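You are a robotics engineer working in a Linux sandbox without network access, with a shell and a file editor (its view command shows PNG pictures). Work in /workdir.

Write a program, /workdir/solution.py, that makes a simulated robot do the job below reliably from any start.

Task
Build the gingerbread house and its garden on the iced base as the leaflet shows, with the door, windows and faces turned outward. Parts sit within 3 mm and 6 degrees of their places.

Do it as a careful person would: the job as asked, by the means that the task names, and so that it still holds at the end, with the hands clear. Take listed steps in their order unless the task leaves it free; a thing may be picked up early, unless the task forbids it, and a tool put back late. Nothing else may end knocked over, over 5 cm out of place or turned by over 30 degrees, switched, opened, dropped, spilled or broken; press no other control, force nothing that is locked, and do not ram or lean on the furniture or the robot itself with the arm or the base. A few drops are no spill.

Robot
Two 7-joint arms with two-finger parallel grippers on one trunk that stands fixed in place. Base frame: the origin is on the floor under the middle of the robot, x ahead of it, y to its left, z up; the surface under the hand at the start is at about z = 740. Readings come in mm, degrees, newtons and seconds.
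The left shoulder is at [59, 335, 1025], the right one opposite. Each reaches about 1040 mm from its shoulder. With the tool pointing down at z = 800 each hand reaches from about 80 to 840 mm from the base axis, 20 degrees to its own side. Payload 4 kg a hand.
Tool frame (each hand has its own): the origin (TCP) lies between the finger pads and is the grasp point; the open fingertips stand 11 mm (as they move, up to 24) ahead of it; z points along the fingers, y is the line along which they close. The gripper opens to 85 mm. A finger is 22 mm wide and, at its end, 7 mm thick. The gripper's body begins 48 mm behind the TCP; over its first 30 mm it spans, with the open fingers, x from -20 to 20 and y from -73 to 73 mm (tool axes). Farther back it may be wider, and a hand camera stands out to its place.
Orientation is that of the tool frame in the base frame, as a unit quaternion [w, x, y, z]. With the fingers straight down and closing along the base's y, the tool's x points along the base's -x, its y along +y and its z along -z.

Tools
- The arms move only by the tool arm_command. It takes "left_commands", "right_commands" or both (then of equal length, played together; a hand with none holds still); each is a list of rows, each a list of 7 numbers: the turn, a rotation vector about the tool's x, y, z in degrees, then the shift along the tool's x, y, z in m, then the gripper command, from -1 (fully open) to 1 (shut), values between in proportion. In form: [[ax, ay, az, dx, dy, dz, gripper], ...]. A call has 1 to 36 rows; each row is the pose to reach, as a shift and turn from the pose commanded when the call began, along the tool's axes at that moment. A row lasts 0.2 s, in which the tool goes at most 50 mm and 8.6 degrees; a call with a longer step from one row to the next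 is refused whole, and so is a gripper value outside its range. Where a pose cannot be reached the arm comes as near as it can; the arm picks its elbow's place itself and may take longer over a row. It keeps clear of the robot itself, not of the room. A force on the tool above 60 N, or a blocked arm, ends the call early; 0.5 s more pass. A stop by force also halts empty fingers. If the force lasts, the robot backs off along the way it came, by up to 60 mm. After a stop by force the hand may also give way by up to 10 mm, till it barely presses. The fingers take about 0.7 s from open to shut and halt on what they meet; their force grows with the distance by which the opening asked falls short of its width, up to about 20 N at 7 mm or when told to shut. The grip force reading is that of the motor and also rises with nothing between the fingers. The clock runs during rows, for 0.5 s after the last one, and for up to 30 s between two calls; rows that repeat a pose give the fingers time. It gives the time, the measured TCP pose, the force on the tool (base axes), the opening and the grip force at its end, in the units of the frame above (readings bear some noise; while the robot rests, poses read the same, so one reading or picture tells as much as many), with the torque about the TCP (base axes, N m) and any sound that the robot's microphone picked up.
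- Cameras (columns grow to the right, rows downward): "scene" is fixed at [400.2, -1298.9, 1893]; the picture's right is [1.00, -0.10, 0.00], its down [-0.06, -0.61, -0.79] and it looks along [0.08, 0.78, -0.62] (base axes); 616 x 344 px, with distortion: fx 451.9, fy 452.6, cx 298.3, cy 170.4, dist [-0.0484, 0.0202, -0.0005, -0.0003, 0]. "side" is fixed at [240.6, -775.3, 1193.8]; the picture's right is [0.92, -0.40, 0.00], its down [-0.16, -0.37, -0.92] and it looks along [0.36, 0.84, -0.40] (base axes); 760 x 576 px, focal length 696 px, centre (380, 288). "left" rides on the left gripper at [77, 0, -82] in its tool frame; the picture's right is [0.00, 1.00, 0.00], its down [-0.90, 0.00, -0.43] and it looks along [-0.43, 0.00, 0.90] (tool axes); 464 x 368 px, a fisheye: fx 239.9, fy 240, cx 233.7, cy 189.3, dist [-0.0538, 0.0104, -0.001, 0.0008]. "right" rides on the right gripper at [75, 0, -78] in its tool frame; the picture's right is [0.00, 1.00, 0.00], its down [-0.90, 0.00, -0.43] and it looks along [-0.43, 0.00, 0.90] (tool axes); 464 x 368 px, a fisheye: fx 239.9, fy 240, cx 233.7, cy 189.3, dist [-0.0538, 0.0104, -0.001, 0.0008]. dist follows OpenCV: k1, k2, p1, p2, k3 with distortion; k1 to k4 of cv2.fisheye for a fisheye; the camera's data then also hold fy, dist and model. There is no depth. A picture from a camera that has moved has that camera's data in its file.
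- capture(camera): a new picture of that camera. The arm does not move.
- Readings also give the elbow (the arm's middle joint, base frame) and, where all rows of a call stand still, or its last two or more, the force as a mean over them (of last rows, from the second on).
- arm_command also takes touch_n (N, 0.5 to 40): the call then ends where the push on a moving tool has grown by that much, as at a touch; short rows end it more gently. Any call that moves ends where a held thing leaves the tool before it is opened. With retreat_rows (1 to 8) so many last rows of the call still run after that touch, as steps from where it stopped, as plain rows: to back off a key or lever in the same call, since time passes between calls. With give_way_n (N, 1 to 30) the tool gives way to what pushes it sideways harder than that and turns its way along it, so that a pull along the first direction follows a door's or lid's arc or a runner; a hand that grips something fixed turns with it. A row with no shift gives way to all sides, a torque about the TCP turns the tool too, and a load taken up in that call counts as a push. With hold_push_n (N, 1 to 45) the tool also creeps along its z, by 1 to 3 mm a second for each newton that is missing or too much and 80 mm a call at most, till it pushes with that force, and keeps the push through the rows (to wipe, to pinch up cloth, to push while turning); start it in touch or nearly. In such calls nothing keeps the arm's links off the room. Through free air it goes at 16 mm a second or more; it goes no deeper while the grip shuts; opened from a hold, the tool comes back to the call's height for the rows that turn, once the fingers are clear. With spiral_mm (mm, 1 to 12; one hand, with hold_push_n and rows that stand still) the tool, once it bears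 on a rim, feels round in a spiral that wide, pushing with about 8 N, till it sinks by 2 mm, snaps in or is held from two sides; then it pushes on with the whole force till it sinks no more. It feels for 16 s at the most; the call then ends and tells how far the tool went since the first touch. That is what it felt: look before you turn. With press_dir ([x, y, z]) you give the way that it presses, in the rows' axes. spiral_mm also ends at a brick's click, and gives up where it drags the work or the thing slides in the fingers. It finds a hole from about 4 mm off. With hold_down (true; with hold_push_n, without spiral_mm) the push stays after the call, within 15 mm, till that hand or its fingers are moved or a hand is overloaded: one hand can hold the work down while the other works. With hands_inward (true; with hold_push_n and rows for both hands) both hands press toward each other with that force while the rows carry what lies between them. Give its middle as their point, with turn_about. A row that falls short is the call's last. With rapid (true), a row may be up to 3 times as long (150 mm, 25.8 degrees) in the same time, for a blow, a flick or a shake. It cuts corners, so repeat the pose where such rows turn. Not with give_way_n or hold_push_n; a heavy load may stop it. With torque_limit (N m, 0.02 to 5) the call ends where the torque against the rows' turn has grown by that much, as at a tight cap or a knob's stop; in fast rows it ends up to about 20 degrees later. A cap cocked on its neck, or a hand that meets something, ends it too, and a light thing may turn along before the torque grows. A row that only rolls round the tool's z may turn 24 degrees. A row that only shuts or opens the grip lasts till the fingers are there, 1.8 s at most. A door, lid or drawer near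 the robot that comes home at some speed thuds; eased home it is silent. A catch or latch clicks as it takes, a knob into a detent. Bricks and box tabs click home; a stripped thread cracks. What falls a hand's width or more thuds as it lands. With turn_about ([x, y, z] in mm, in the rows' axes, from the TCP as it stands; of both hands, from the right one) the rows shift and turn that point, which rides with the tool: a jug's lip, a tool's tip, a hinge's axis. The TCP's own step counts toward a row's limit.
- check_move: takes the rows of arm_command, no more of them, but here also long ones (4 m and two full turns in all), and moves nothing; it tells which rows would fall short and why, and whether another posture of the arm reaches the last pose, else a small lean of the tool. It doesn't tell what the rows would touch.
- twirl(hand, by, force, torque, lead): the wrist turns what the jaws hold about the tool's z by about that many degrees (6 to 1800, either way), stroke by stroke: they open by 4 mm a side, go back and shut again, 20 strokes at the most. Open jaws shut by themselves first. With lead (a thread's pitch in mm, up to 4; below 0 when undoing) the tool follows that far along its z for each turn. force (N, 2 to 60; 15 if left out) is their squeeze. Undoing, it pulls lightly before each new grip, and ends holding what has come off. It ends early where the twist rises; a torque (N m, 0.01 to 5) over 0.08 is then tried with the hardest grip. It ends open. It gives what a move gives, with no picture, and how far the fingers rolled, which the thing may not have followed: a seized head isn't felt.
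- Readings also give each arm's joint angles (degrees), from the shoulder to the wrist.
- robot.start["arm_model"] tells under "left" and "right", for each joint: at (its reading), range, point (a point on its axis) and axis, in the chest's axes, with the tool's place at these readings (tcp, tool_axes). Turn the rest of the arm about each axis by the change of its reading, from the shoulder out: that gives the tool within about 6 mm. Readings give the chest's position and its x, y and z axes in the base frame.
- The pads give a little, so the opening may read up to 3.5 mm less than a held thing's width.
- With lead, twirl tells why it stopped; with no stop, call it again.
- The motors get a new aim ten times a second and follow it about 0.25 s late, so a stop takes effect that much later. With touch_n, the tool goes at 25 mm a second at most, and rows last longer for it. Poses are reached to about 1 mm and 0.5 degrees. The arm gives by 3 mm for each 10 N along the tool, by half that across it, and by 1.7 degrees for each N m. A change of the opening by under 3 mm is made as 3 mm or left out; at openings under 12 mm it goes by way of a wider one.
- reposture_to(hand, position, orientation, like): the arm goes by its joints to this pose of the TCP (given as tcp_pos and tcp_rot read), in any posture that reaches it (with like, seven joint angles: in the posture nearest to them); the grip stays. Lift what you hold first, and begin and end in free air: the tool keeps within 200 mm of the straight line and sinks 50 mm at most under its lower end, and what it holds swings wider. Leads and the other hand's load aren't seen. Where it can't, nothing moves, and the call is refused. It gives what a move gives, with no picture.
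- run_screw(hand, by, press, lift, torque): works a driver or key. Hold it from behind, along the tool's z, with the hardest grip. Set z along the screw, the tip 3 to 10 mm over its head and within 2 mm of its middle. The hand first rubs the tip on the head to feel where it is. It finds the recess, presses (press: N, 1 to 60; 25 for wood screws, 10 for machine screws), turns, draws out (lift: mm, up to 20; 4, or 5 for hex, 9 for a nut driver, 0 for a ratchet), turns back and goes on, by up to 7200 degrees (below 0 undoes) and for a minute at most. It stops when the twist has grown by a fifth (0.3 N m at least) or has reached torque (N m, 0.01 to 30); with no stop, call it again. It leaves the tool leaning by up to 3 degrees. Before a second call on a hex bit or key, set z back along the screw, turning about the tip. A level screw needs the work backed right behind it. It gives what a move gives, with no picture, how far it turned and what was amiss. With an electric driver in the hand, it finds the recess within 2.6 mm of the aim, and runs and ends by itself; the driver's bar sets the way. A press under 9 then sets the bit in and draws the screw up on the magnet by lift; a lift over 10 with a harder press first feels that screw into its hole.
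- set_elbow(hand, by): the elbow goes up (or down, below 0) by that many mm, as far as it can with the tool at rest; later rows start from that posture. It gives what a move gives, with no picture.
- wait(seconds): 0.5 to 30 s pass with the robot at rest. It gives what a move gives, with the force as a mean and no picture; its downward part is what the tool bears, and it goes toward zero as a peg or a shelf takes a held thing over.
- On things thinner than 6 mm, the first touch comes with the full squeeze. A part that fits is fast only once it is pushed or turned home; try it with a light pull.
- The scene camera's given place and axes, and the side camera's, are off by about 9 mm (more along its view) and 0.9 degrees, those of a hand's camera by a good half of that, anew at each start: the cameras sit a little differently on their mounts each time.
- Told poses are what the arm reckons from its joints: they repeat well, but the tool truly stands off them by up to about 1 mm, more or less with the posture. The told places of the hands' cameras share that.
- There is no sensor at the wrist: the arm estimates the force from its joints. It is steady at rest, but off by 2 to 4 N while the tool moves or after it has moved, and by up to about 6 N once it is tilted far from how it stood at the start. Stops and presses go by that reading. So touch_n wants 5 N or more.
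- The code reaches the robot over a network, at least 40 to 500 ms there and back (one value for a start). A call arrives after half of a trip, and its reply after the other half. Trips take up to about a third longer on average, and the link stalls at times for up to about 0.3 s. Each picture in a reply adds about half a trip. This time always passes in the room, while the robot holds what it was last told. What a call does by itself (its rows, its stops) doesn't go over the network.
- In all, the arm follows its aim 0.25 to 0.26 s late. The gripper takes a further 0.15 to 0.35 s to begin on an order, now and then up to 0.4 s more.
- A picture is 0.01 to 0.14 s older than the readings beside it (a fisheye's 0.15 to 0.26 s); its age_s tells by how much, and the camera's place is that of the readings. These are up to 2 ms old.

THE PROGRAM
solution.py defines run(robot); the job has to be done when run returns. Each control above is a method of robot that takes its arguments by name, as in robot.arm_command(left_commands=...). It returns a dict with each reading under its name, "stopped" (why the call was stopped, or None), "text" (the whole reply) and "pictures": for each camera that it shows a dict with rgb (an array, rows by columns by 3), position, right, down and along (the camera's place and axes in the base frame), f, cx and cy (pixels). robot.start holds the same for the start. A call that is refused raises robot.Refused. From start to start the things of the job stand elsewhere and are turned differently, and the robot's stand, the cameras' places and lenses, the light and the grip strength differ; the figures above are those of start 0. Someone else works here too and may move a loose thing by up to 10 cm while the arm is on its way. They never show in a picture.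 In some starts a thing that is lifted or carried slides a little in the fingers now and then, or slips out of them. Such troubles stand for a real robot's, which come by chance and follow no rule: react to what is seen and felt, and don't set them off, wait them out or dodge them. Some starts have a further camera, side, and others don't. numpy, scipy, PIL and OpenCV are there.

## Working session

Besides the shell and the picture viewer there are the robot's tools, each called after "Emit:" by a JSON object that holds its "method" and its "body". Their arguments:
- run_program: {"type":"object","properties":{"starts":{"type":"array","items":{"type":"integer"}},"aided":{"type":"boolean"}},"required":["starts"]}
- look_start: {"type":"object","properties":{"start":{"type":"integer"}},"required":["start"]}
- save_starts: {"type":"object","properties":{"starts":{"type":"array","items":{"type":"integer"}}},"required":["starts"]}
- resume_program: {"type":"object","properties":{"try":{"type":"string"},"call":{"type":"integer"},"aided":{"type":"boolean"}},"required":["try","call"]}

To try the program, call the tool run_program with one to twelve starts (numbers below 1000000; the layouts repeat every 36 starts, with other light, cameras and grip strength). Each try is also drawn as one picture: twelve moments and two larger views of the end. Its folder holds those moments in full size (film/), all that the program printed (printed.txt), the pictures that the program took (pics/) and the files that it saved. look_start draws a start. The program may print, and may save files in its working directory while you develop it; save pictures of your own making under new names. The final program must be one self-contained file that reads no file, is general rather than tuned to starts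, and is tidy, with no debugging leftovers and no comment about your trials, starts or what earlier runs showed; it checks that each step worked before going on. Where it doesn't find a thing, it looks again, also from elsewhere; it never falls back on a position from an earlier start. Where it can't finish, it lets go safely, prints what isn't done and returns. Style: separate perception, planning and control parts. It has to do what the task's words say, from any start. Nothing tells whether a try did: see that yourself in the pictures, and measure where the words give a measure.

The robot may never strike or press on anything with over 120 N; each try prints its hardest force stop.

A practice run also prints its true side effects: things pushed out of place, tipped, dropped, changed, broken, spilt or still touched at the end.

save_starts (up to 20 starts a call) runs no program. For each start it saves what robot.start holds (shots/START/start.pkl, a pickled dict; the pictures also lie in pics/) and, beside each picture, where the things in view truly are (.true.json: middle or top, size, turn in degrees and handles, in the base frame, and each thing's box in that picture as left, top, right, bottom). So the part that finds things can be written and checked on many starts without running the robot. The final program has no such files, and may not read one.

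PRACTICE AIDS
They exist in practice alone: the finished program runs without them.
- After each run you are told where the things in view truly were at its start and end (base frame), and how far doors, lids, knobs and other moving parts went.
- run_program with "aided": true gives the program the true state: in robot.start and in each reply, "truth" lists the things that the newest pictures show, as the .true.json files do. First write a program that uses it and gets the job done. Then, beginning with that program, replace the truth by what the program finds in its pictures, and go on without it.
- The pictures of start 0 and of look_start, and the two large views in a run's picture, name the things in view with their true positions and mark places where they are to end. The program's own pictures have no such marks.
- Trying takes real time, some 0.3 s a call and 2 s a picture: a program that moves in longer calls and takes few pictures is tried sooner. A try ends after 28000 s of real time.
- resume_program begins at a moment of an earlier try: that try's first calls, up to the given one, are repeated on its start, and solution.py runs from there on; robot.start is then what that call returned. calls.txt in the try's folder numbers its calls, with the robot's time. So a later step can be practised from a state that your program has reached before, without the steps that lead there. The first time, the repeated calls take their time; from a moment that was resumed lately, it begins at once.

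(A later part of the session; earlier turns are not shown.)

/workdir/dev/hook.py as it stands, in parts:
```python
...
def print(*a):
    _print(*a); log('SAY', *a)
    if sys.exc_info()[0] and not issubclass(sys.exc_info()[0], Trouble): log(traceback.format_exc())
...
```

View /workdir/runs/088_start174/film.png

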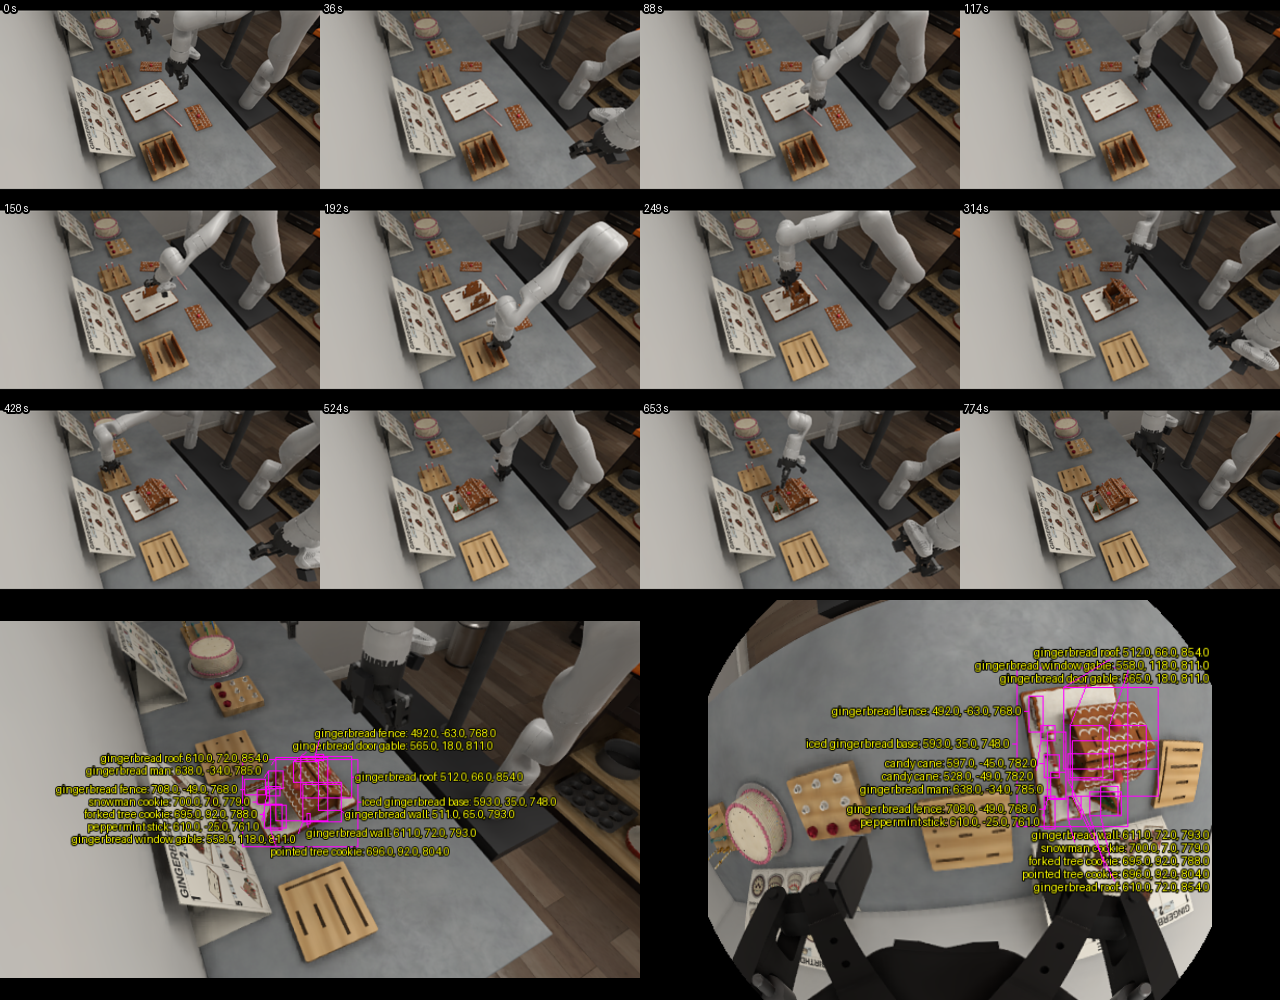

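```bash
cd /workdir && cat src/5_control.py
```

```text
# =====================================================================================
# Control
# =====================================================================================

TOUCH, SQUEEZE = 7.0, 25.0     # N
USUAL_POSTURE = (15.0, 25.0, -20.0, 80.0, 10.0, 80.0)


class Setback(Trouble):
    """A step did not work, but may at another try."""


class Dropped(Setback):
    """A part has left the fingers."""


class Arm:
    """One arm with its gripper and camera. Poses are true ones, that is, corrected by the calibration."""

    def __init__(self, robot, side, readings):
        self.robot, self.side, self.readings = robot, side, readings
        self.sign = 1 if side == "left" else -1
        chest = make_pose(np.transpose(readings["chest axes"]), readings["chest position"])
        self.calibration = Calibration(readings["arm_model"][side], chest)
        self.aim, self.asked, self.load, self.other = self.told, 85.0, None, None

    def read(self, name):
        return self.readings["%s_%s" % (self.side, name)]

    @property
    def told(self):
        return make_pose(Rotation.from_quat(np.roll(self.read("tcp_rot"), -1)).as_matrix(), self.read("tcp_pos"))

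    @property
    def pose(self):
        return self.calibration.bend(self.calibration.joint_axes(self.read("joint angles"))) @ self.told

    @property
    def opening(self):
        return self.read("gripper_width")

    @property
    def hand(self):
        return Thing("hand", hand_model(round(self.opening)), self.pose)

    @property
    def twist(self):
        angle = twist(self.side, self.told)
        return angle + 360 * round((self.sign * self.read("joint angles")[6] - angle) / 360)

    def rows(self, steps):
        return {self.side + "_commands": [[*map(float, step[3:]), *map(float, step[:3] / 1000), 1 - 2 * self.asked / 85]
                                          for step in steps]}

    def send(self, steps, **options):
        """One call with these steps from the pose last commanded. Gives why it was stopped, if it was."""
        try:
            self.readings.update(self.robot.arm_command(**self.rows(steps), **options))
        except self.robot.Refused as refusal:
            raise Setback("a move was refused: %s" % refusal) from None
        stopped = self.readings["stopped"]
        self.aim = self.told if stopped else self.aim @ from_step(steps[-1])
        if self.load and self.read("finger_force") < (1.0 if "left the tool" in (stopped or "") else 0.4):
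            raise Dropped("the %s slipped out of the hand" % self.unload(None).name)
        return stopped

    def unload(self, support):
        part, self.load = self.load, None
        part.put(part.pose, support)
        return part

    def follow(self, poses, stride=42.0, **options):
        """Moves through poses, by at most 'stride' in a row. Gives why it was stopped, if it was."""
        back = self.told @ inverse(self.pose)
        path = even_steps([self.aim] + [back @ pose for pose in poses], stride, 7.8)
        path.append(path[-1])
        while path:
            steps = (to_step(inverse(self.aim) @ pose) for pose in path[:36])
            steps = list(itertools.takewhile(lambda step: norm(step[3:]) < 165, steps))
            path = path[len(steps):]
            if self.send(steps, **options):
                return self.readings["stopped"]
        # The commanded pose is not told; it is tracked, and drawn toward the measured one.
        miss = to_step(inverse(self.aim) @ self.told)
        self.aim = self.aim @ from_step(miss * (1.0 if norm(miss) > 4 else 0.3))
        return None

    def shift(self, shifts, stride, **options):
        """Moves by shifts from where the tool is. It is not turned, so it keeps its direction exactly."""
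        start = make_pose((self.pose @ inverse(self.told) @ self.aim)[:3, :3], self.pose[:3, 3])
        return self.follow([shifted(start, shift) for shift in shifts], stride, **options)

    def go(self, way):
        if stopped := self.follow(way, 28.0 if self.load else 42.0):
            raise Setback("the %s arm was stopped: %s" % (self.side, stopped))

    def way(self, start, end, scene):
        """A way for the hand that clears the things of the scene and the other hand."""
        cloud = np.r_[scene.cloud(without=[self.load]), apply(self.other.pose, self.other.hand.model.cloud)]
        planner = low_route if self.load and self.load.model in (ROOF, STICK) and gap(start, end)[0] > 40 else route
        return planner(self.side, start, self.twist, end, (self.opening, self.asked), self.load, cloud)

    def travel(self, pose, scene, opening=None):
        self.asked = self.asked if opening is None else opening
        for tolerance in (3, 3, 6):
            self.go(self.way(self.pose, pose, scene))
            if max(gap(self.pose, pose)) < tolerance:
                return
        raise Setback("the %s arm falls short" % self.side)

    def carry_off(self, pose, scene):
        """Lifts the load off what it rests on, and takes it to a pose of the hand."""
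        rise = self.load.pose[:3, 2] * (TAB_DEPTH + 3)
        way = self.way(shifted(self.pose, rise), pose, scene)
        self.shift([rise], 6)
        self.go(way)

    def shift_both(self, own, others, **options):
        """One call in which this hand and the other go through shifts together."""
        own, others = ([np.r_[shift @ arm.aim[:3, :3], 0, 0, 0] for shift in shifts]
                       for arm, shifts in ((self, own), (self.other, others)))
        self.send(own, **self.other.rows(others), **options)
        self.aim, self.other.aim = self.told, self.other.told

    def heave(self, shift):
        """Squeezes what lies between this hand and the other, lifts it a little, moves it, sets it down and lets go."""
        way = [pose[:3, 3] for pose in even_steps([frame(*point) for point in (0 * UP, 12 * UP, shift + 12 * UP, shift)], 10, 8)]
        way = [np.zeros(3)] * 10 + way + way[-1:]
        self.shift_both(way, way, hold_push_n=SQUEEZE, hands_inward=True)
        apart = np.outer((5, 10, 15, 15), unit((self.pose - self.other.pose)[:3, 3] * (1, 1, 0)))
        self.shift_both(apart, -apart)

    def reset_posture(self):
        """Brings an elbow that has swung inward or over the shoulder back to the outside. The hand must be in free air."""
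        angles = self.read("joint angles")
        if angles[1] < 5 or angles[2] > 30:
            with contextlib.suppress(self.robot.Refused):
                self.readings.update(self.robot.reposture_to(hand=self.side, position=self.read("tcp_pos"), orientation=self.read("tcp_rot"),
                                                             like=[*USUAL_POSTURE, angles[6]]))
            self.aim = self.told

    def grip(self, opening):
        self.asked = opening
        self.send([np.zeros(6)] * 2)

    def grasp(self, hold):
        """Closes the fingers gently; while the grip is weak, again from wide open and a little farther. Tells whether it holds."""
        for attempt in range(10):
            self.grip(hold.squeezed - hold.more * attempt)
            if self.read("finger_force") > hold.firm * (1.0 if attempt < 7 else 0.7) and self.opening > hold.width - 4:
                return True
            missed = self.opening < hold.width - 1.5
            self.grip(hold.wide)
            if missed:
                break
        return False

    def look(self):
        picture = self.robot.capture(camera=self.side)["pictures"][self.side]
        fingers = solids_of([self.hand])[:len(finger_boxes(0))]
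        return View(picture, self.calibration, self.read("joint angles"), fingers + solids_of([self.other.hand]))
```

```bash
cd /workdir && cat > dev/mont.py <<'EOF'
import sys,glob,cv2,numpy as np,os
run,out,a,b=sys.argv[1],sys.argv[2],int(sys.argv[3]),int(sys.argv[4])
fs=[f for f in sorted(glob.glob('runs/%s/pics/*.png'%run)) if a<=int(os.path.basename(f)[:3])<=b and ('left' in f or 'right' in f)]
ims=[]
for f in fs:
    im=cv2.imread(f); cv2.putText(im,os.path.basename(f),(5,20),0,0.6,(0,255,255),2); ims.append(im)
while len(ims)%4: ims.append(np.zeros_like(ims[0]))
cv2.imwrite(out,np.vstack([np.hstack(ims[i:i+4]) for i in range(0,len(ims),4)]))
print(fs)
EOF
ls runs/088_start174/pics | grep png | tr '\n' ' '; python dev/mont.py 088_start170 /tmp/a.png 360 400; awk '{print $1,$2,$4}' runs/088_start174/calls.txt | sed -n 195,265p | tr '\n' ';'; cat runs/088_start174/printed.txt; ls runs/088_start174 runs/088_start174/film
```

```text
000_left.png 000_right.png 000_scene.png 000_side.png 003_left.png 004_right.png 008_right.png 010_right.png 013_right.png 016_right.png 018_right.png 024_left.png 026_left.png 029_left.png 031_left.png 034_left.png 038_left.png 047_left.png 055_left.png 063_left.png 067_left.png 072_left.png 074_left.png 085_left.png 088_left.png 093_left.png 096_left.png 104_left.png 108_left.png 112_left.png 116_left.png 132_left.png 135_left.png 140_left.png 146_right.png 154_right.png 157_right.png 162_right.png 165_left.png 173_left.png 175_left.png 178_left.png 182_left.png 188_right.png 196_right.png 200_right.png 204_right.png 206_right.png 218_right.png 221_right.png 225_right.png 229_right.png 231_right.png 238_right.png 241_right.png 246_right.png 251_left.png 259_left.png 265_left.png 268_right.png 280_right.png 283_right.png 287_right.png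 291_right.png 298_right.png 301_right.png 307_right.png 309_right.png 316_right.png 318_right.png 321_right.png 326_right.png 328_right.png 335_right.png 338_right.png 342_right.png 349_right.png 351_right.png 353_right.png 355_right.png 365_right.png 373_right.png 376_right.png 380_right.png 386_right.png 389_right.png ['runs/088_start170/pics/362_right.png', 'runs/088_start170/pics/364_right.png', 'runs/088_start170/pics/374_right.png', 'runs/088_start170/pics/377_right.png', 'runs/088_start170/pics/384_left.png', 'runs/088_start170/pics/391_right.png', 'runs/088_start170/pics/394_right.png']
195 452.7 arm_command;196 453.6 arm_command;197 453.7 capture;198 457.2 arm_command;199 457.3 capture;200 458.6 arm_command;201 461.8 arm_command;202 463.2 arm_command;203 464.8 arm_command;204 468.8 arm_command;205 469.7 arm_command;206 469.8 capture;207 471.6 arm_command;208 473.8 arm_command;209 473.8 capture;210 475.2 arm_command;211 476.9 arm_command;212 482.6 arm_command;213 482.6 capture;214 487.9 arm_command;215 488.9 arm_command;216 493.9 arm_command;217 494.9 arm_command;218 494.9 capture;219 496.1 arm_command;220 499.3 arm_command;221 500.6 arm_command;222 524.0 arm_command;223 527.0 arm_command;224 527.9 arm_command;225 528.0 capture;226 529.5 arm_command;227 531.4 arm_command;228 532.6 arm_command;229 534.4 arm_command;230 538.1 arm_command;231 538.1 capture;232 544.8 arm_command;233 548.8 arm_command;234 548.9 capture;235 551.0 arm_command;236 554.1 arm_command;237 555.5 arm_command;238 556.8 arm_command;239 558.2 arm_command;240 559.9 arm_command;241 561.5 arm_command;242 563.0 arm_command;243 566.6 arm_command;244 567.5 arm_command;245 567.6 capture;246 569.7 arm_command;247 571.7 arm_command;248 571.8 capture;249 573.1 arm_command;250 575.0 arm_command;251 579.4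 arm_command;252 579.4 capture;253 585.8 arm_command;254 586.9 arm_command;255 587.0 capture;256 588.1 arm_command;257 591.3 arm_command;258 592.6 arm_command;259 594.1 arm_command;260 597.9 arm_command;261 598.9 arm_command;262 599.0 capture;263 601.3 arm_command;264 603.5 arm_command;265 603.5 capture;runs/088_start174:
calls.txt
film
film.png
pics
printed.txt
solution.py

runs/088_start174/film:
00_0s.png
01_36s.png
02_88s.png
03_117s.png
04_150s.png
05_192s.png
06_249s.png
07_314s.png
08_428s.png
09_524s.png
10_653s.png
11_774s.png
```

View /tmp/a.png

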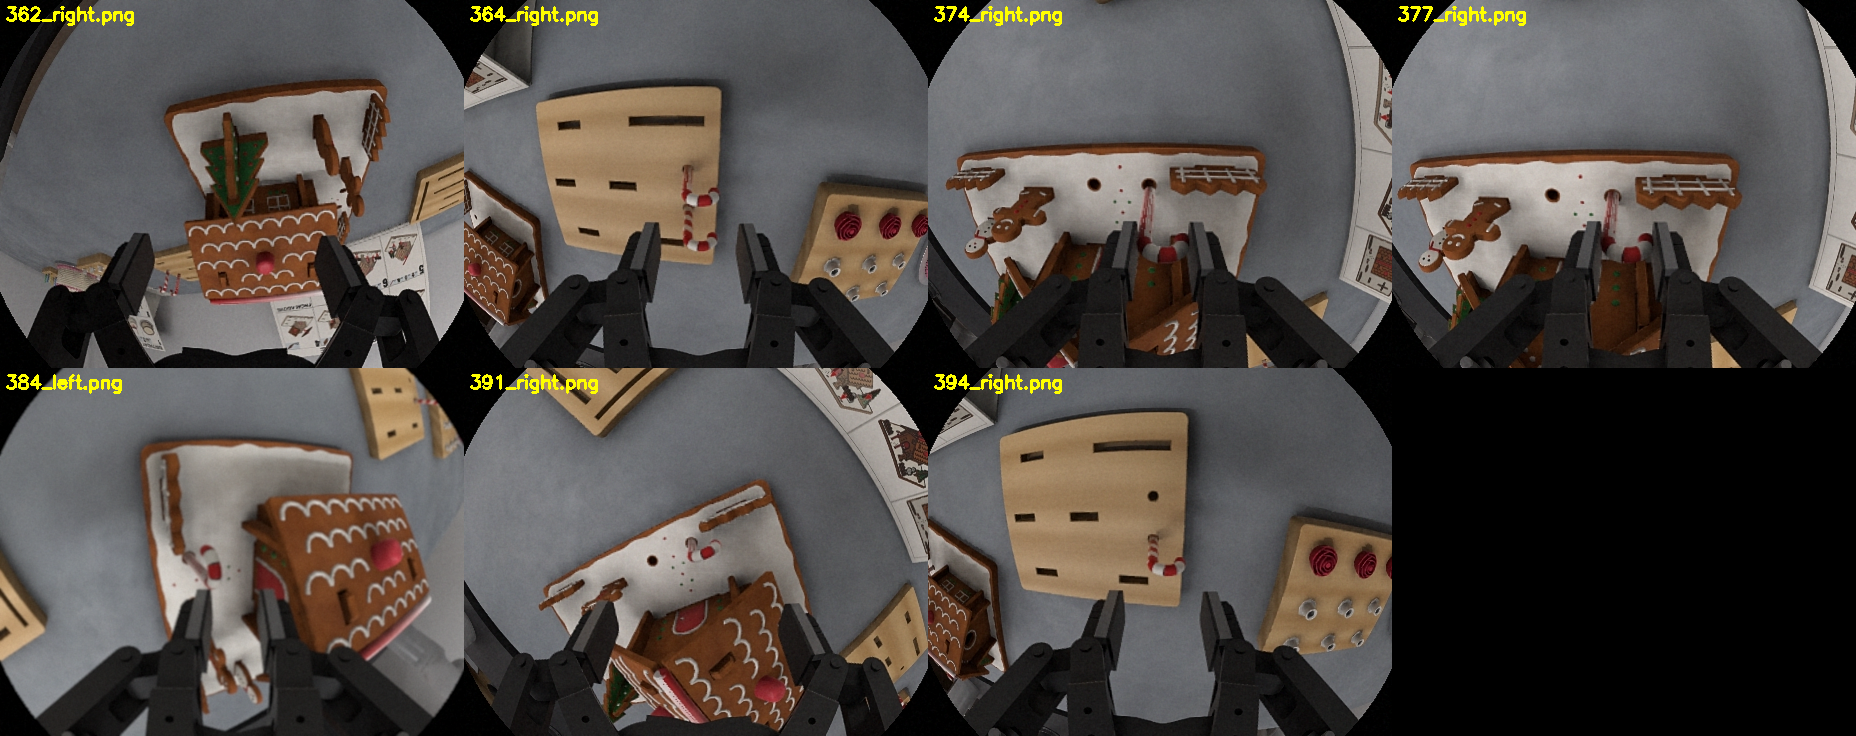

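```bash
cd /workdir && python dev/mont.py 088_start174 /tmp/b.png 246 268 && grep -n "CANE" src/*.py | cut -c1-220; sed -n '/^def measure_in_hand/,/^def measure_rise/p' src/3_perception.py; sed -n '/^def measure(/,/^def /p' src/3_perception.py; grep -n "ROD_LET_GO\|^LET_GO" src/3_perception.py
```

```text
['runs/088_start174/pics/246_right.png', 'runs/088_start174/pics/251_left.png', 'runs/088_start174/pics/259_left.png', 'runs/088_start174/pics/265_left.png', 'runs/088_start174/pics/268_right.png']
src/2_kit.py:50:    outlines += [circle(x, CANE_Y, 5.55, 12) for x in CANE_X]
src/2_kit.py:104:CANE_X, CANE_Y = (-58.0, -14.0), -80.0
src/2_kit.py:120:CANE = make_cane()
src/2_kit.py:141:                    ("front cane", CANE, frame(72.6, -20, ry=5.5)), ("rear cane", CANE, frame(72.6, 20, ry=5.5))]}
src/3_perception.py:20:ROD_IN_HAND = {CANE: (4, 1, 0.3, 0.01, 0.01, 0.4), STICK: (0.01, 1, 0.3, 0.01, 1, 0.5)}
src/3_perception.py:21:ROD_LET_GO = {CANE: (0.5, 0.5, 0.2, 2.5, 2.5, 6), STICK: (0.01, 2, 0.1, 0.01, 0.1, 2)}
src/3_perception.py:412:    members = [member for member in scene.family(thing) if member.model not in (CANE, STICK)]
src/3_perception.py:477:    over_hole = np.min([norm(icing - (x, CANE_Y, 0), axis=1) for x in CANE_X], axis=0) < 4.8
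src/3_perception.py:487:        return evidence[np.isfinite(CANE.solids[0].entry(pose(turn), view.eye, rays))].sum() - 0.5 * norm(turn)
src/4_planning.py:179:    normal = part.pose[:3, 2] if part.model in (ROOF, STICK, CANE) else part.pose[:3, 1]
src/4_planning.py:275:         POINTED_TREE: branch_holds() + tip_holds(), CANE: cane_holds(), STICK: stick_holds(),
src/4_planning.py:314:            [Place(name + " cane", CANE, [frame(x, CANE_Y, rz=turn)], 9, 9, 1.0, (4, 9, 6))
src/4_planning.py:315:             for (name, turn), x in zip(sides, CANE_X[::-1])]]
src/4_planning.py:364:        self.slope = eye * (1, 1, 0) / (eye[2] + TAB_DEPTH) * (place.model is CANE)
src/4_planning.py:368:        self.cost += np.inf if toward_house > 0.22 else 2.0 * (toward_house > -0.2 and place.model is CANE)
src/4_planning.py:379:    spins = (0, -90, 90) if part.model is CANE and part.parent.model is RACK else (0,)
src/6_job.py:150:            sigma = IN_HOLE if part.model is CANE else IN_SLOT if support is self.base else IN_RACK
src/6_job.py:206:        if part.model is CANE and support is self.base:
src/6_job.py:440:        if part.model is CANE:
def measure_in_hand(scene, view, part, tool):
    """Refits a held part, also one that has swung about the line along which the fingers close."""
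    pads = tool @ frame(z=12)
    if part.model in ROD_IN_HAND:
        measure(scene, view, part, ROD_IN_HAND[part.model], pads, least=0.25)
    elif not measure(scene, view, part, IN_HAND, pads):
        measure(scene, view, part, IN_HAND, pads, [pads @ frame(ry=swing) @ inverse(pads) for swing in range(-24, 25, 8)])


def measure_rise(scene, view, part):
def measure(scene, view, part, sigma, about=None, starts=(np.eye(4),), least=0.4):
    """Refits a part, from the best of some motions to try first. Tells whether it was seen."""
    fit = best_fit(scene.fit([view], part, sigma, (12, 6, 3, 2), about, start) for start in starts)
    if fit.score > least:
        part.correct(fit.change)
    if part.model is STICK:
        part.put(align_stick(view, part.pose), part.parent)
    return fit.score > least


def measure_in_hand(scene, view, part, tool):
17:LET_GO = (2, 2, 2, 3, 2, 2)
21:ROD_LET_GO = {CANE: (0.5, 0.5, 0.2, 2.5, 2.5, 6), STICK: (0.01, 2, 0.1, 0.01, 0.1, 2)}
```

View /tmp/b.png

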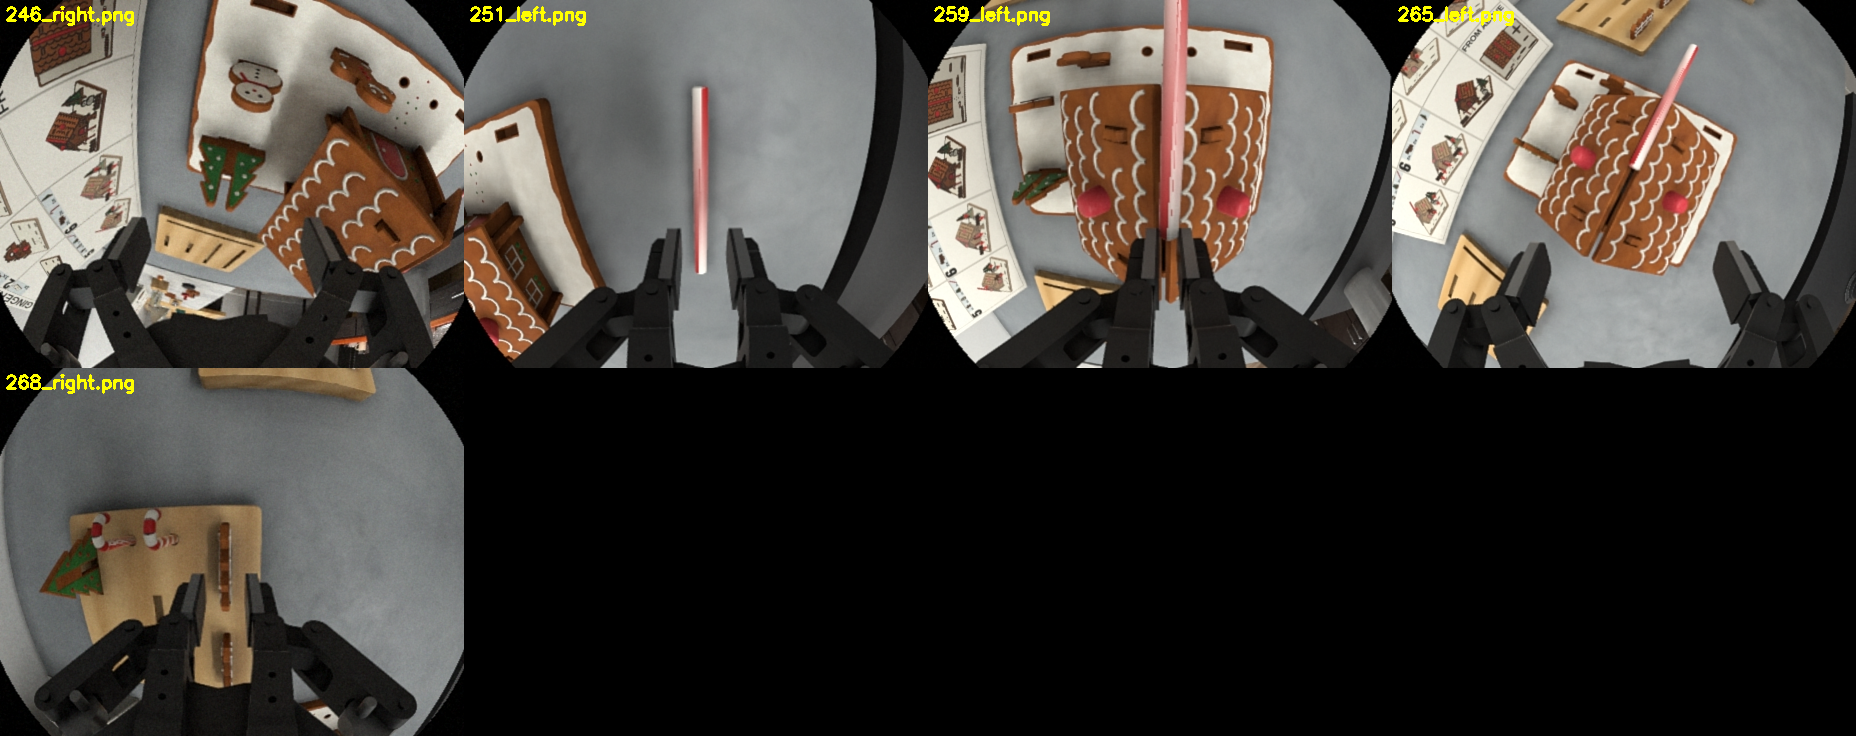

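View /workdir/runs/088_start170/film.png

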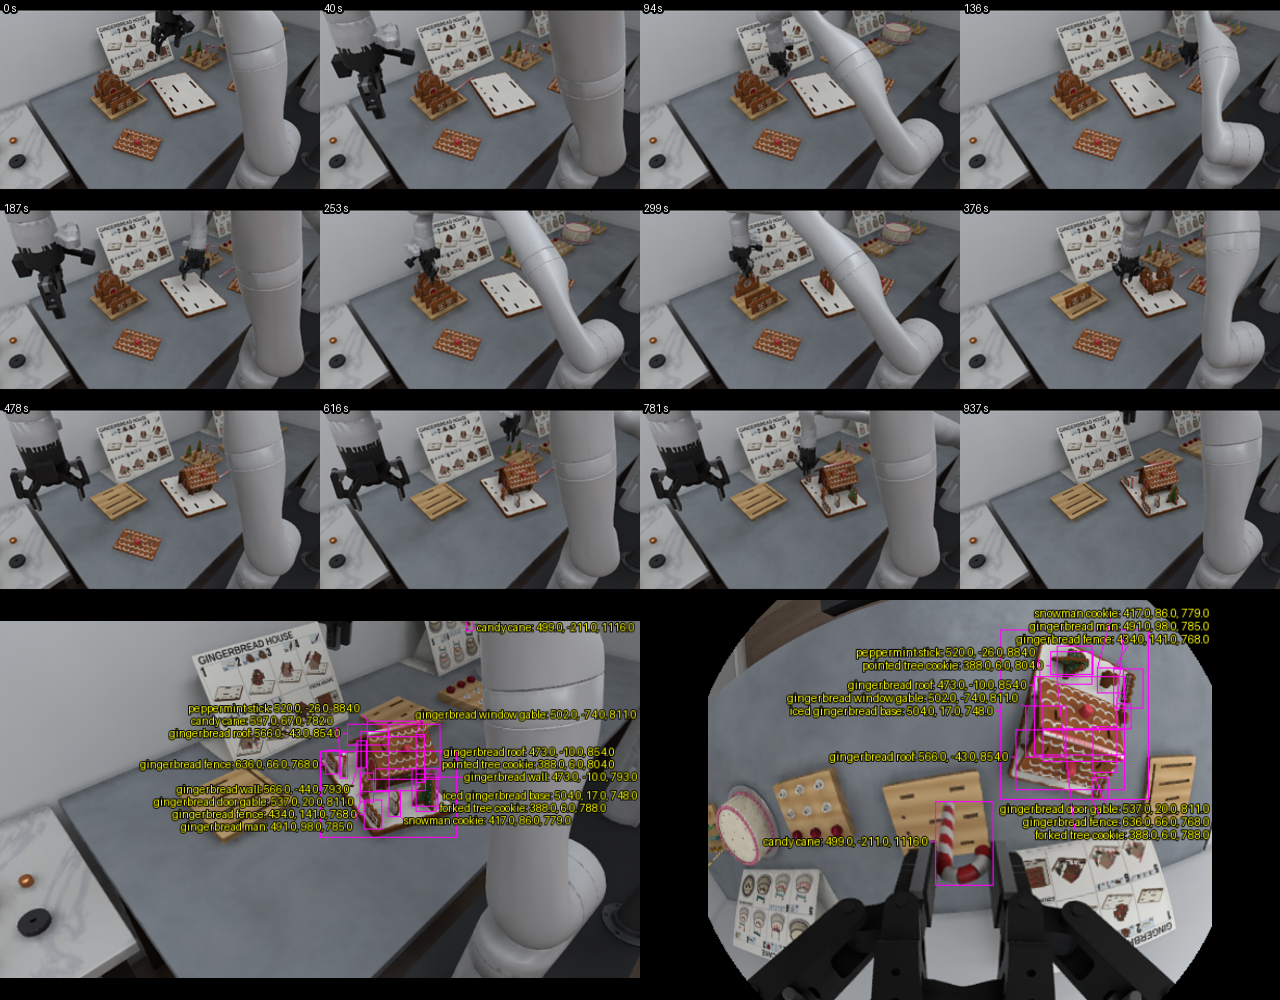

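```bash
cd /workdir && sed -n '/^def align_stick/,/^def [b-z_]*(/p' src/3_perception.py | head -60; sed -n '/^def stick_holds/,/^def /p;/^def cane_holds/,/^def /p;/^class Hold/,/^def [a-z]/p;/^class Place/,/^def [a-z]/p;/^def end_push/,/^def /p;/^def measure_stem/,/^def [a-z]/p' src/4_planning.py src/3_perception.py; sed -n 300,318p src/4_planning.py; grep -n "STICK_LENGTH\|^STICK" src/*.py; cat dev/res.sh; cat dev/hook.py
```

```text
def align_stick(view, pose):
    """The stick's pose, moved along itself to where its stripes end. An end that is seen askew counts for less."""
    shifts, half, eye = np.arange(-30, 30, 0.25), STICK_LENGTH / 2, apply(inverse(pose), view.eye)
    side, worth = unit(np.cross(eye, (1, 0, 0))), -20 * np.abs(shifts)
    for end, across in itertools.product((-1, 1), range(-6, 7)):
        slope = (half - end * eye[0]) / norm(eye[1:])
        rim = half + slope * math.sqrt(max(STICK_RADIUS ** 2 - across ** 2, 0))
        along = shifts[:, None] + end * (rim + np.array([-2, -1, 1, 2]))
        pixels = view.project(apply(pose, along[..., None] * (1, 0, 0) + side * across))
        red, green, blue = view.sample(view.rgb, pixels, cv2.INTER_LINEAR).transpose(2, 0, 1)
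        stripes = np.maximum(red - green - 2 * np.abs(green - blue), 0) + red / 4 * (abs(across) < 3)
        worth += stripes @ (1, 1, -1, -1) * view.shows(pixels).all(1) / (1 + slope ** 2) ** 2
    return pose @ frame(shifts[worth.argmax()])


def stick_axis(pose, share=1.0, count=15):
    return apply(pose, np.outer(np.linspace(-share, share, count), (STICK_LENGTH / 2, 0, 0)))


def lies_on_stick(base):
class Hold:
    """A way to hold a thing: the tool's pose in the thing's frame and the openings that go with it.

    The open hand comes and goes along the thing's z, or along its own axis if 'axial'. Where the grip is
    less than 'firm' (N), the fingers close again and farther by 'more' (mm).
    """

    def __init__(self, anchor, depth, width, squeezed, play, cost, leans=(0,), axial=False, firm=1.7, more=0.08):
        self.tool = anchor @ FINGERS_DOWN @ frame(z=depth - fingertip(width))
        self.way_out = anchor[:3, 2] if axial else UP
        self.width, self.squeezed, self.firm, self.more = width, squeezed, firm, more
        self.cost, self.leans = cost, np.array(leans)
        self.wide, self.loose, self.by_faces = width + 2 * play, width + play, width == 7


def face_hold(anchor, cost):
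def cane_holds():
    """Across the hook, which keeps the hand slim toward the house."""
    return [Hold(frame(10.2, shift, 57 - abs(tilt) / 9, rx=tilt) @ frame(rz=turn), 12, 28, 25.9, 6.5,
                 abs(tilt) / 35 + abs(shift) / 12, more=0.2)
            for shift in (0, -6, 6) for tilt in (0, -12, 12, -24, 24, -35, 35) for turn in (-90, 90)]


def pinch_holds():
def stick_holds():
    """From above, with the lowest corner of the fingers just under the stick's axis. Best with an end under the camera."""
    holds = [Hold(frame(x + 7 * np.sign(tilt), 0, 11 * abs(direction(tilt)[1]) - 3.4, ry=tilt) @ frame(rz=flip),
                  0, 10, 7.2, 7, abs(tilt) / 4 + abs(x) / 20)
             for x in (0, -25, 25, -50, 50) for tilt in (0, -12, 12, -24, 24) for flip in (0, 180)]
    for hold in holds:
        hold.cost += 0 if 42 < abs(apply(hold.tool, CAMERA)[0]) < 130 else 3
    return holds


HOLDS = {DOOR_GABLE: cookie_holds((0, 103)) + peg_holds(), WINDOW_GABLE: cookie_holds((0, 103)) + peg_holds(),
         WALL: cookie_holds((0, 62)), FENCE: cookie_holds((0, 24), (-12, 24), (12, 24), (-24, 24), (24, 24)),
         MAN: cookie_holds((0, 57)), SNOWMAN: cookie_holds((0, 47)), FORKED_TREE: cookie_holds((0, 58)) + tip_holds(),
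         POINTED_TREE: branch_holds() + tip_holds(), CANE: cane_holds(), STICK: stick_holds(),
         ROOF: knob_holds((0, -14, 14, -27, 27, -40, 40))}
LEANING_ROOF_HOLDS = knob_holds((-27, 27, -40, 40, -53, 53), True)


class Place:
class Place:
    """Where a part belongs: its equally good poses, and its way there along its own z.
    """Where a part belongs: its equally good poses, and its way there along its own z.


    The part is clear of all at 'depth' above its seat, meets what guides it at 'entry', and is let
    The part is clear of all at 'depth' above its seat, meets what guides it at 'entry', and is let
    go at 'drop' above its seat. It may be seen off by 'slack' (mm sideways, degrees of tilt and of turn).
    go at 'drop' above its seat. It may be seen off by 'slack' (mm sideways, degrees of tilt and of turn).
    It is lined up 'aside' along its y, where it shows against the icing rather than against its slot.
    It is lined up 'aside' along its y, where it shows against the icing rather than against its slot.
    """
    """


    def __init__(self, name, model, poses, depth=TAB_DEPTH, entry=TAB_DEPTH, drop=0.0, slack=(4, 6, 6), aside=0.0):
    def __init__(self, name, model, poses, depth=TAB_DEPTH, entry=TAB_DEPTH, drop=0.0, slack=(4, 6, 6), aside=0.0):
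        self.name, self.model, self.poses, self.release = name, model, poses, frame(z=drop)
        self.name, self.model, self.poses, self.release = name, model, poses, frame(z=drop)
        self.depth, self.entry, self.slack, self.aside = depth, entry, slack, aside
        self.depth, self.entry, self.slack, self.aside = depth, entry, slack, aside


    def accepts(self, goal, pose):
    def accepts(self, goal, pose):
        middle = frame(*self.model.middle)
        middle = frame(*self.model.middle)
        error = to_step(inverse(goal @ middle) @ pose @ middle)
        error = to_step(inverse(goal @ middle) @ pose @ middle)
        return bool(np.less((norm(error[:2]), norm(error[3:5]), abs(error[5])), self.slack).all() and -4 < error[2] < 2.5)
        return bool(np.less((norm(error[:2]), norm(error[3:5]), abs(error[5])), self.slack).all() and -4 < error[2] < 2.5)




def leaflet_steps():
def leaflet_steps():
def end_push(stick, goal):
    """The hand, its first pose and the shift with which shut fingers push the stick along the ridge to its goal."""
    off = (inverse(goal) @ stick.pose)[0, 3]
    outward = goal[:3, 0] * np.sign(off)
    corner, shift = goal[:3, 3] + outward * STICK_LENGTH / 2 + UP * 3, -outward * (abs(off) + 6)
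    upright = [frame(*corner + outward * 11, rz=heading(goal) + flip) @ FINGERS_DOWN @ frame(z=-fingertip(0)) for flip in (0, 180)]
    side, tool = min(((side, within_reach(side, tool, corner, MAX_REACH - 25)) for side in SHOULDERS for tool in upright),
                     key=lambda option: strain(*option) + slant(option[1] @ FINGERS_DOWN) / 20)
    return side, shifted(tool, -shift), shift


def parking_places(scene, shift):
def measure_stem(scene, view, cane):
    """Finds how a held cane has turned about its hook, from its pink and from how it covers the dark holes in the base."""
    base = scene["base"].pose
    pixels = view.project(apply(cane.pose, (0, 0, -TAB_DEPTH))).round() + np.mgrid[-22:23, -22:23].reshape(2, -1).T
    icing = apply(inverse(base), view.at_height(pixels, base[2, 3]))
    over_hole = np.min([norm(icing - (x, CANE_Y, 0), axis=1) for x in CANE_X], axis=0) < 4.8
    red, green, _ = view.sample(view.rgb, pixels[None])[0].T
    dark, rays = view.sample(view.labels, pixels[None])[0] & (BROWN | DARK | TAN) > 0, view.rays(pixels)
    pink = (red - green) / (red + green + 1)
    evidence = np.where(over_hole, 1 - 2.0 * dark, np.clip(8 * ~dark * (pink - np.median(pink[~dark])) - 0.15, -0.15, 0.3))

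    def pose(turn):
        return cane.pose @ frame(*HOOK, *turn) @ inverse(frame(*HOOK))

    def worth(turn):
        return evidence[np.isfinite(CANE.solids[0].entry(pose(turn), view.eye, rays))].sum() - 0.5 * norm(turn)

    best = np.zeros(2)
    for step in (1.5, 0.3):
        best = max(best + step * np.mgrid[-5:6, -5:6].reshape(2, -1).T, key=worth)
    cane.put(pose(best), cane.parent)


def red_patches(view):
    house = frame(HOUSE_X, np.mean(GABLE_Y))
    slot = {name: frame(*centre) for name, centre in GARDEN_SLOTS.items()}
    x, z = on_slope(ROOF_SIZE[0] / 2 + 0.5, 0)
    ridge = house @ frame(z=APEX + STICK_RADIUS + 0.2)
    sides = (("right", 0), ("left", 180))
    return [[Place("door gable", DOOR_GABLE, [frame(HOUSE_X, GABLE_Y[0])])],
            [Place("window gable", WINDOW_GABLE, [frame(HOUSE_X, GABLE_Y[1], rz=180)])],
            [Place(name + " wall", WALL, [house @ frame(rz=turn) @ frame(50, rz=90)], 80, 40) for name, turn in sides],
            [Place(name + " roof", ROOF, [house @ frame(rz=turn) @ frame(x, 0, z, ry=PITCH)], 14, 12, 0.5) for name, turn in sides],
            *([Place(name, model, [slot[name]], aside=-10)]
              for name, model in (("gingerbread man", MAN), ("snowman", SNOWMAN), ("forked tree", FORKED_TREE))),
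            [Place("peppermint stick", STICK, [ridge @ frame(rz=turn) for turn in (-90, 90)], 10, 3, 2.3, (2, 6, 6))],
            [Place(name + " fence", FENCE, [slot[name + " fence"]], aside=10) for name, _ in sides],
            [Place("pointed tree", POINTED_TREE, [slot["forked tree"] @ frame(rz=turn) for turn in (-90, 90)], 76, 40)],
            [Place(name + " cane", CANE, [frame(x, CANE_Y, rz=turn)], 9, 9, 1.0, (4, 9, 6))
             for (name, turn), x in zip(sides, CANE_X[::-1])]]


def strain_cost(side, tools, limit=1.0):
src/2_kit.py:8:STICK_LENGTH, STICK_RADIUS, KNOB_RADIUS = 150.0, 5.0, 9.6
src/2_kit.py:98:    body = rod((-STICK_LENGTH / 2, 0, 0), (STICK_LENGTH / 2, 0, 0), STICK_RADIUS, RED | PALE)
src/2_kit.py:121:STICK = make_stick()
src/3_perception.py:560:    shifts, half, eye = np.arange(-30, 30, 0.25), STICK_LENGTH / 2, apply(inverse(pose), view.eye)
src/3_perception.py:574:    return apply(pose, np.outer(np.linspace(-share, share, count), (STICK_LENGTH / 2, 0, 0)))
src/3_perception.py:610:            if 45 < length < 1.1 * STICK_LENGTH and outside(inner) < 25 and outside(outer) > 5:
src/3_perception.py:611:                found.append((length, along_line(outer, outer - inner) @ frame(-STICK_LENGTH / 2)))
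src/3_perception.py:620:            if 0.62 < length / STICK_LENGTH < 1.25:
src/4_planning.py:10:STICK_ROOM = 85.0       # the stick can be picked up beside the house from this distance to the base
src/4_planning.py:603:    corner, shift = goal[:3, 3] + outward * STICK_LENGTH / 2 + UP * 3, -outward * (abs(off) + 6)
#!/bin/bash
# res.sh RUN CALL [python body]: builds a solution that resumes from a pickled state
d=$(ls -d /workdir/runs/$1* | head -1); f=$(printf "$d/s%03d.pkl" $2); ls $f || exit 1
cat > /workdir/dev/m_res.py <<E
def main(robot):
    b = begin(robot, '$f')
    ${3:-b.survey = lambda: None; b.build()}
E
cd /workdir && python dev/build.py dev/hook.py dev/m_res.py && python -c "import solution"
import pickle, sys, traceback, time, os
np.set_printoptions(precision=2, suppress=True, linewidth=200)
_log = open('log.txt', 'a')
def log(*a): _log.write(' '.join(map(str, a)) + '\n'); _log.flush()
class _Robot:
    def __init__(s, r, n=0): s.r = r; s.start = r.start; s.Refused = r.Refused; s.n = n; s.truth = {}; s.npic = 0; s.t = r.start.get('time_s', 0)
    def __getattr__(s, name):
        f = getattr(s.r, name)
        def call(**kw):
            s.n += 1
            rep = f(**kw)
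            s.t = rep.get('time_s', s.t)
            if name == 'capture': s.pic = rep['pictures'][kw['camera']]; s.truth = rep.get('truth', [])
            txt = rep.get('text', '')
            snd = [l for l in txt.split('\n') if 'sound' in l.lower() or 'crash' in l or 'thud' in l]
            if rep.get('stopped') or snd: log('   !! call', s.n, name, rep.get('stopped'), snd)
            if rep.get('stopped'): log('      text:', txt[:700].replace('\n', ' | '))
            return rep
        return call
G = {}
def _state(b):
    return dict(things={t.name: (t.local.copy(), getattr(t.parent, 'name', None) or getattr(t.parent, 'side', None)) for t in b.scene},
                arms={s: (a.calibration.values.copy(), a.calibration.table_colour, a.aim, a.asked, a.load and a.load.name) for s, a in b.arms.items()},
                filled=dict(b.filled), readings={k: v for k, v in b.arms['left'].readings.items() if k not in ('pictures', 'truth')}, n=G['r'].n)
def _restore(b, st):
    for n, (l, p) in st['things'].items():
        b.scene[n].local = l; b.scene[n].parent = b.arms.get(p) or b.scene.things.get(p)
    for s, (v, c, aim, asked, load) in st['arms'].items():
        a = b.arms[s]; a.calibration.values = v; a.calibration.table_colour = c; a.aim = aim; a.asked = asked; a.load = b.scene.things.get(load)
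    b.filled = dict(st['filled'])
def _wrap(cls, name, before=None, after=None):
    f = getattr(cls, name) if isinstance(cls, type) else cls[name]
    def g(*a, **k):
        if before: before(*a, **k)
        r = f(*a, **k)
        if after: after(r, *a, **k)
        return r
    if isinstance(cls, type): setattr(cls, name, g)
    else: cls[name] = g
def _after_look(v, arm):
    r = G['r']; r.npic += 1; v.tag = 'v%03d' % r.n
    pickle.dump((r.pic, arm.side, _state(G['b']), r.truth), open(v.tag + '.pkl', 'wb'))
    log('  look', v.tag, arm.side, 't', r.t)
_wrap(Arm, 'look', after=_after_look)
def _after_fit(f, scene, views, thing, sigma, radii, about=None, start=None, members=None):
    if sys._getframe(2).f_code.co_name in ('measure', 'sight', 'confirm') or (members and sigma is STEADY):
        log('    fit', thing.name, len(views), f.step, '%d/%d' % (f.hits, f.count))
_wrap(Scene, 'fit', after=_after_fit)
def _after_follow(r, arm, poses, stride=42.0, **o):
    e = to_step(inverse(poses[-1]) @ arm.pose)
    log('  move', G['r'].n, arm.side, poses[-1][:3, 3], 'err', e, 'F', arm.read('ft_force'), 'w', arm.opening, arm.read('finger_force'), 'j', np.round(arm.read('joint angles')).astype(int), 'tw %.0f' % arm.twist, 't', G['r'].t, r or '')
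_wrap(Arm, 'follow', after=_after_follow)
_wrap(Arm, 'grip', after=lambda r, arm, w: log('  grip', G['r'].n, arm.side, w, arm.opening, arm.read('finger_force')))
_wrap(globals(), 'calibrate', after=lambda r, views, scene, level: log('  cal', level, np.array(r), scene['base'].pose[:3, 3], round(heading(scene['base'].pose), 2), round(slant(scene['base'].pose), 2), *['\n     %s' % a.calibration.values for a in G['b'].arms.values()]))
_wrap(globals(), 'locate', after=lambda r, scene, views, t: log('  locate', t.name, r, t.pose[:3, 3], round(heading(t.pose), 1), round(slant(t.pose), 1), _true(t) if t.model is ROOF else ''))
_wrap(globals(), 'find_stick', after=lambda r, scene, views: log('  stick', None if r is None else (r[:3, 3], round(heading(r), 1), round(slant(r), 1))))
_wrap(globals(), 'find_trapped_stick', after=lambda r, scene, views: log('  trapped', None if r is None else (r[:3, 3], round(heading(r), 1)), [(t['centre'], t['yaw']) for t in G['r'].truth if 'stick' in t['name']]))
_wrap(Arm, 'reset_posture', before=lambda a: G.update(j0=(G['r'].n, list(a.read('joint angles')))), after=lambda r, a: G['r'].n > G['j0'][0] and log('  reposture', a.side, G['j0'], a.read('joint angles'), a.told[:3, 3]))
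_wrap(Builder, 'spin', before=lambda b, c, angle: log('SPIN', c.name, round(angle, 1)))
def _true(part, pose=None):
    tr = G['r'].truth; pose = part.pose if pose is None else pose
    if not tr: return ''
    B = [t for t in tr if 'iced' in t['name']]
    if B: G['bo'] = (np.array(B[0]['centre']) - apply(G['b'].base.pose, BASE.middle)) * (1, 1, 0)
    c = apply(pose, part.model.middle); t = min(tr, key=lambda t: norm(np.array(t['centre']) - c))
    return 'true %s %s dyaw %.1f tilt %s' % (t['name'][-8:], pose[:3, :3].T @ (np.array(t['centre']) - c - G.get('bo', 0)), (t['yaw'] - heading(pose) + 45) % 90 - 45, t['tilt'])
_wrap(globals(), "measure", after=lambda r, scene, view, part, *a, **k: log('    measured', r, part.name, _true(part)))
_wrap(globals(), 'measure_edge_on', before=lambda scene, view, part, *a: G.update(p0=part.pose), after=lambda r, scene, view, part, *a: log('    slid', to_step(inverse(G['p0']) @ part.pose)[:3], _true(part)))
_wrap(globals(), "measure_stem", before=lambda scene, view, part: G.update(p0=part.pose), after=lambda r, scene, view, part: log("    stem", to_step(inverse(G["p0"]) @ part.pose), _true(part)))
def _before_pick(b, p):
    pickle.dump(_state(b), open('s%03d.pkl' % G['r'].n, 'wb'))
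    log('PICK', p.part.name, p.side, 'call', G['r'].n, 'cost %.1f' % p.cost, 'lean', p.lean, 'hold', to_step(p.hold.tool @ FINGERS_DOWN), 'cpu %.0f' % time.process_time())
_wrap(Builder, 'pick', before=_before_pick)
def _after_check(r, b, plan, looks=3):
    part = plan.pick.part; goal = b.base.pose @ plan.goal
    log('  DONE', plan.place.name, r, 'est', G.pop('est', ''), _true(part, goal))
_wrap(Place, 'accepts', after=lambda r, pl, goal, pose: G.update(est=to_step(inverse(goal) @ pose).round(1)))
_wrap(globals(), 'end_push', after=lambda r, *a: log('NUDGE', r[0], to_step(r[1] @ FINGERS_DOWN), r[2]))
_wrap(Builder, 'put', before=lambda b, plan, parent: (log('PUT', plan.place.name, 'call', G['r'].n)))
_wrap(Builder, 'check', after=_after_check)
def _mark(what):
    def f(b, *a):
        pickle.dump(_state(b), open('s%03d.pkl' % G['r'].n, 'wb')); log(what, 'call', G['r'].n, *[({k: to_step(t @ FINGERS_DOWN).round() for k, t in x.tools.items()}, x.shift.round()) for x in a if isinstance(x, Move)])
    return f
_wrap(Builder, 'move_base', before=_mark('PUSH'))
_wrap(Arm, 'heave', after=lambda r, arm, shift: log('  heaved', G['r'].n, [(a.pose[:3, 3], a.read('ft_force')) for a in (arm, arm.other)]))
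_print = print
def print(*a):
    _print(*a); log('SAY', *a)
    if sys.exc_info()[0] and not issubclass(sys.exc_info()[0], Trouble): log(traceback.format_exc())
def begin(robot, state=None):
    st = pickle.load(open(state, 'rb')) if state else None
    G['r'] = r = _Robot(robot, st['n'] if st else 0)
    if st: r.start = {**st['readings'], **robot.start}
    G['b'] = b = Builder(r)
    if st: _restore(b, st)
    return b
def run(robot):
    t0 = time.time()
    try: main(robot)
    except Exception: log(traceback.format_exc()); _print(traceback.format_exc()[-150:])
    log('END sim', G['r'].t, 'pics', G['r'].npic, 'cpu %.0f' % time.process_time())
    pickle.dump(_state(G['b']), open('end.pkl', 'wb'))
def old_slots(b):
    b.base.local = b.base.local @ frame(1.4)
    for t in b.scene:
        if t.parent is b.base: t.local = frame(-1.4) @ t.local
    b.filled = {k: (n, frame(-1.4) @ g) for k, (n, g) in b.filled.items()}
    for rack, contents in RACK_CONTENTS.items():
        for n, m, p in contents:
            if m is CANE and b.scene[n].parent is b.scene[rack]: b.scene[n].local = p
def dropping(b, shares, model=None):
    go = Arm.go
    def g(arm, way):
        if arm.load and arm.load.model is (model or ROOF) and shares and len(way) > 8:
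            s = shares.pop(0)
            if s:
                go(arm, way[:int(len(way) * s)]); log('DROP at', arm.load.pose[:3, 3], round(slant(arm.load.pose))); arm.grip(34)
        go(arm, way)
    Arm.go = g
def until(b, name):
    k = [i for i, s in enumerate(b.steps) if name in s[0].name][0]; b.steps = b.steps[:k + 1]
_wrap(globals(), 'find_roof', after=lambda r, scene, view, roof: log('  find_roof', None if r is None else (r[:3, 3], round(heading(r), 1), round(slant(r), 1), _true(roof, r))))
_wrap(Builder, 'spot_roof', after=lambda r, b, view, roof: r and log('  spot_roof', roof.pose[:3, 3], round(slant(roof.pose), 1), _true(roof)))
```

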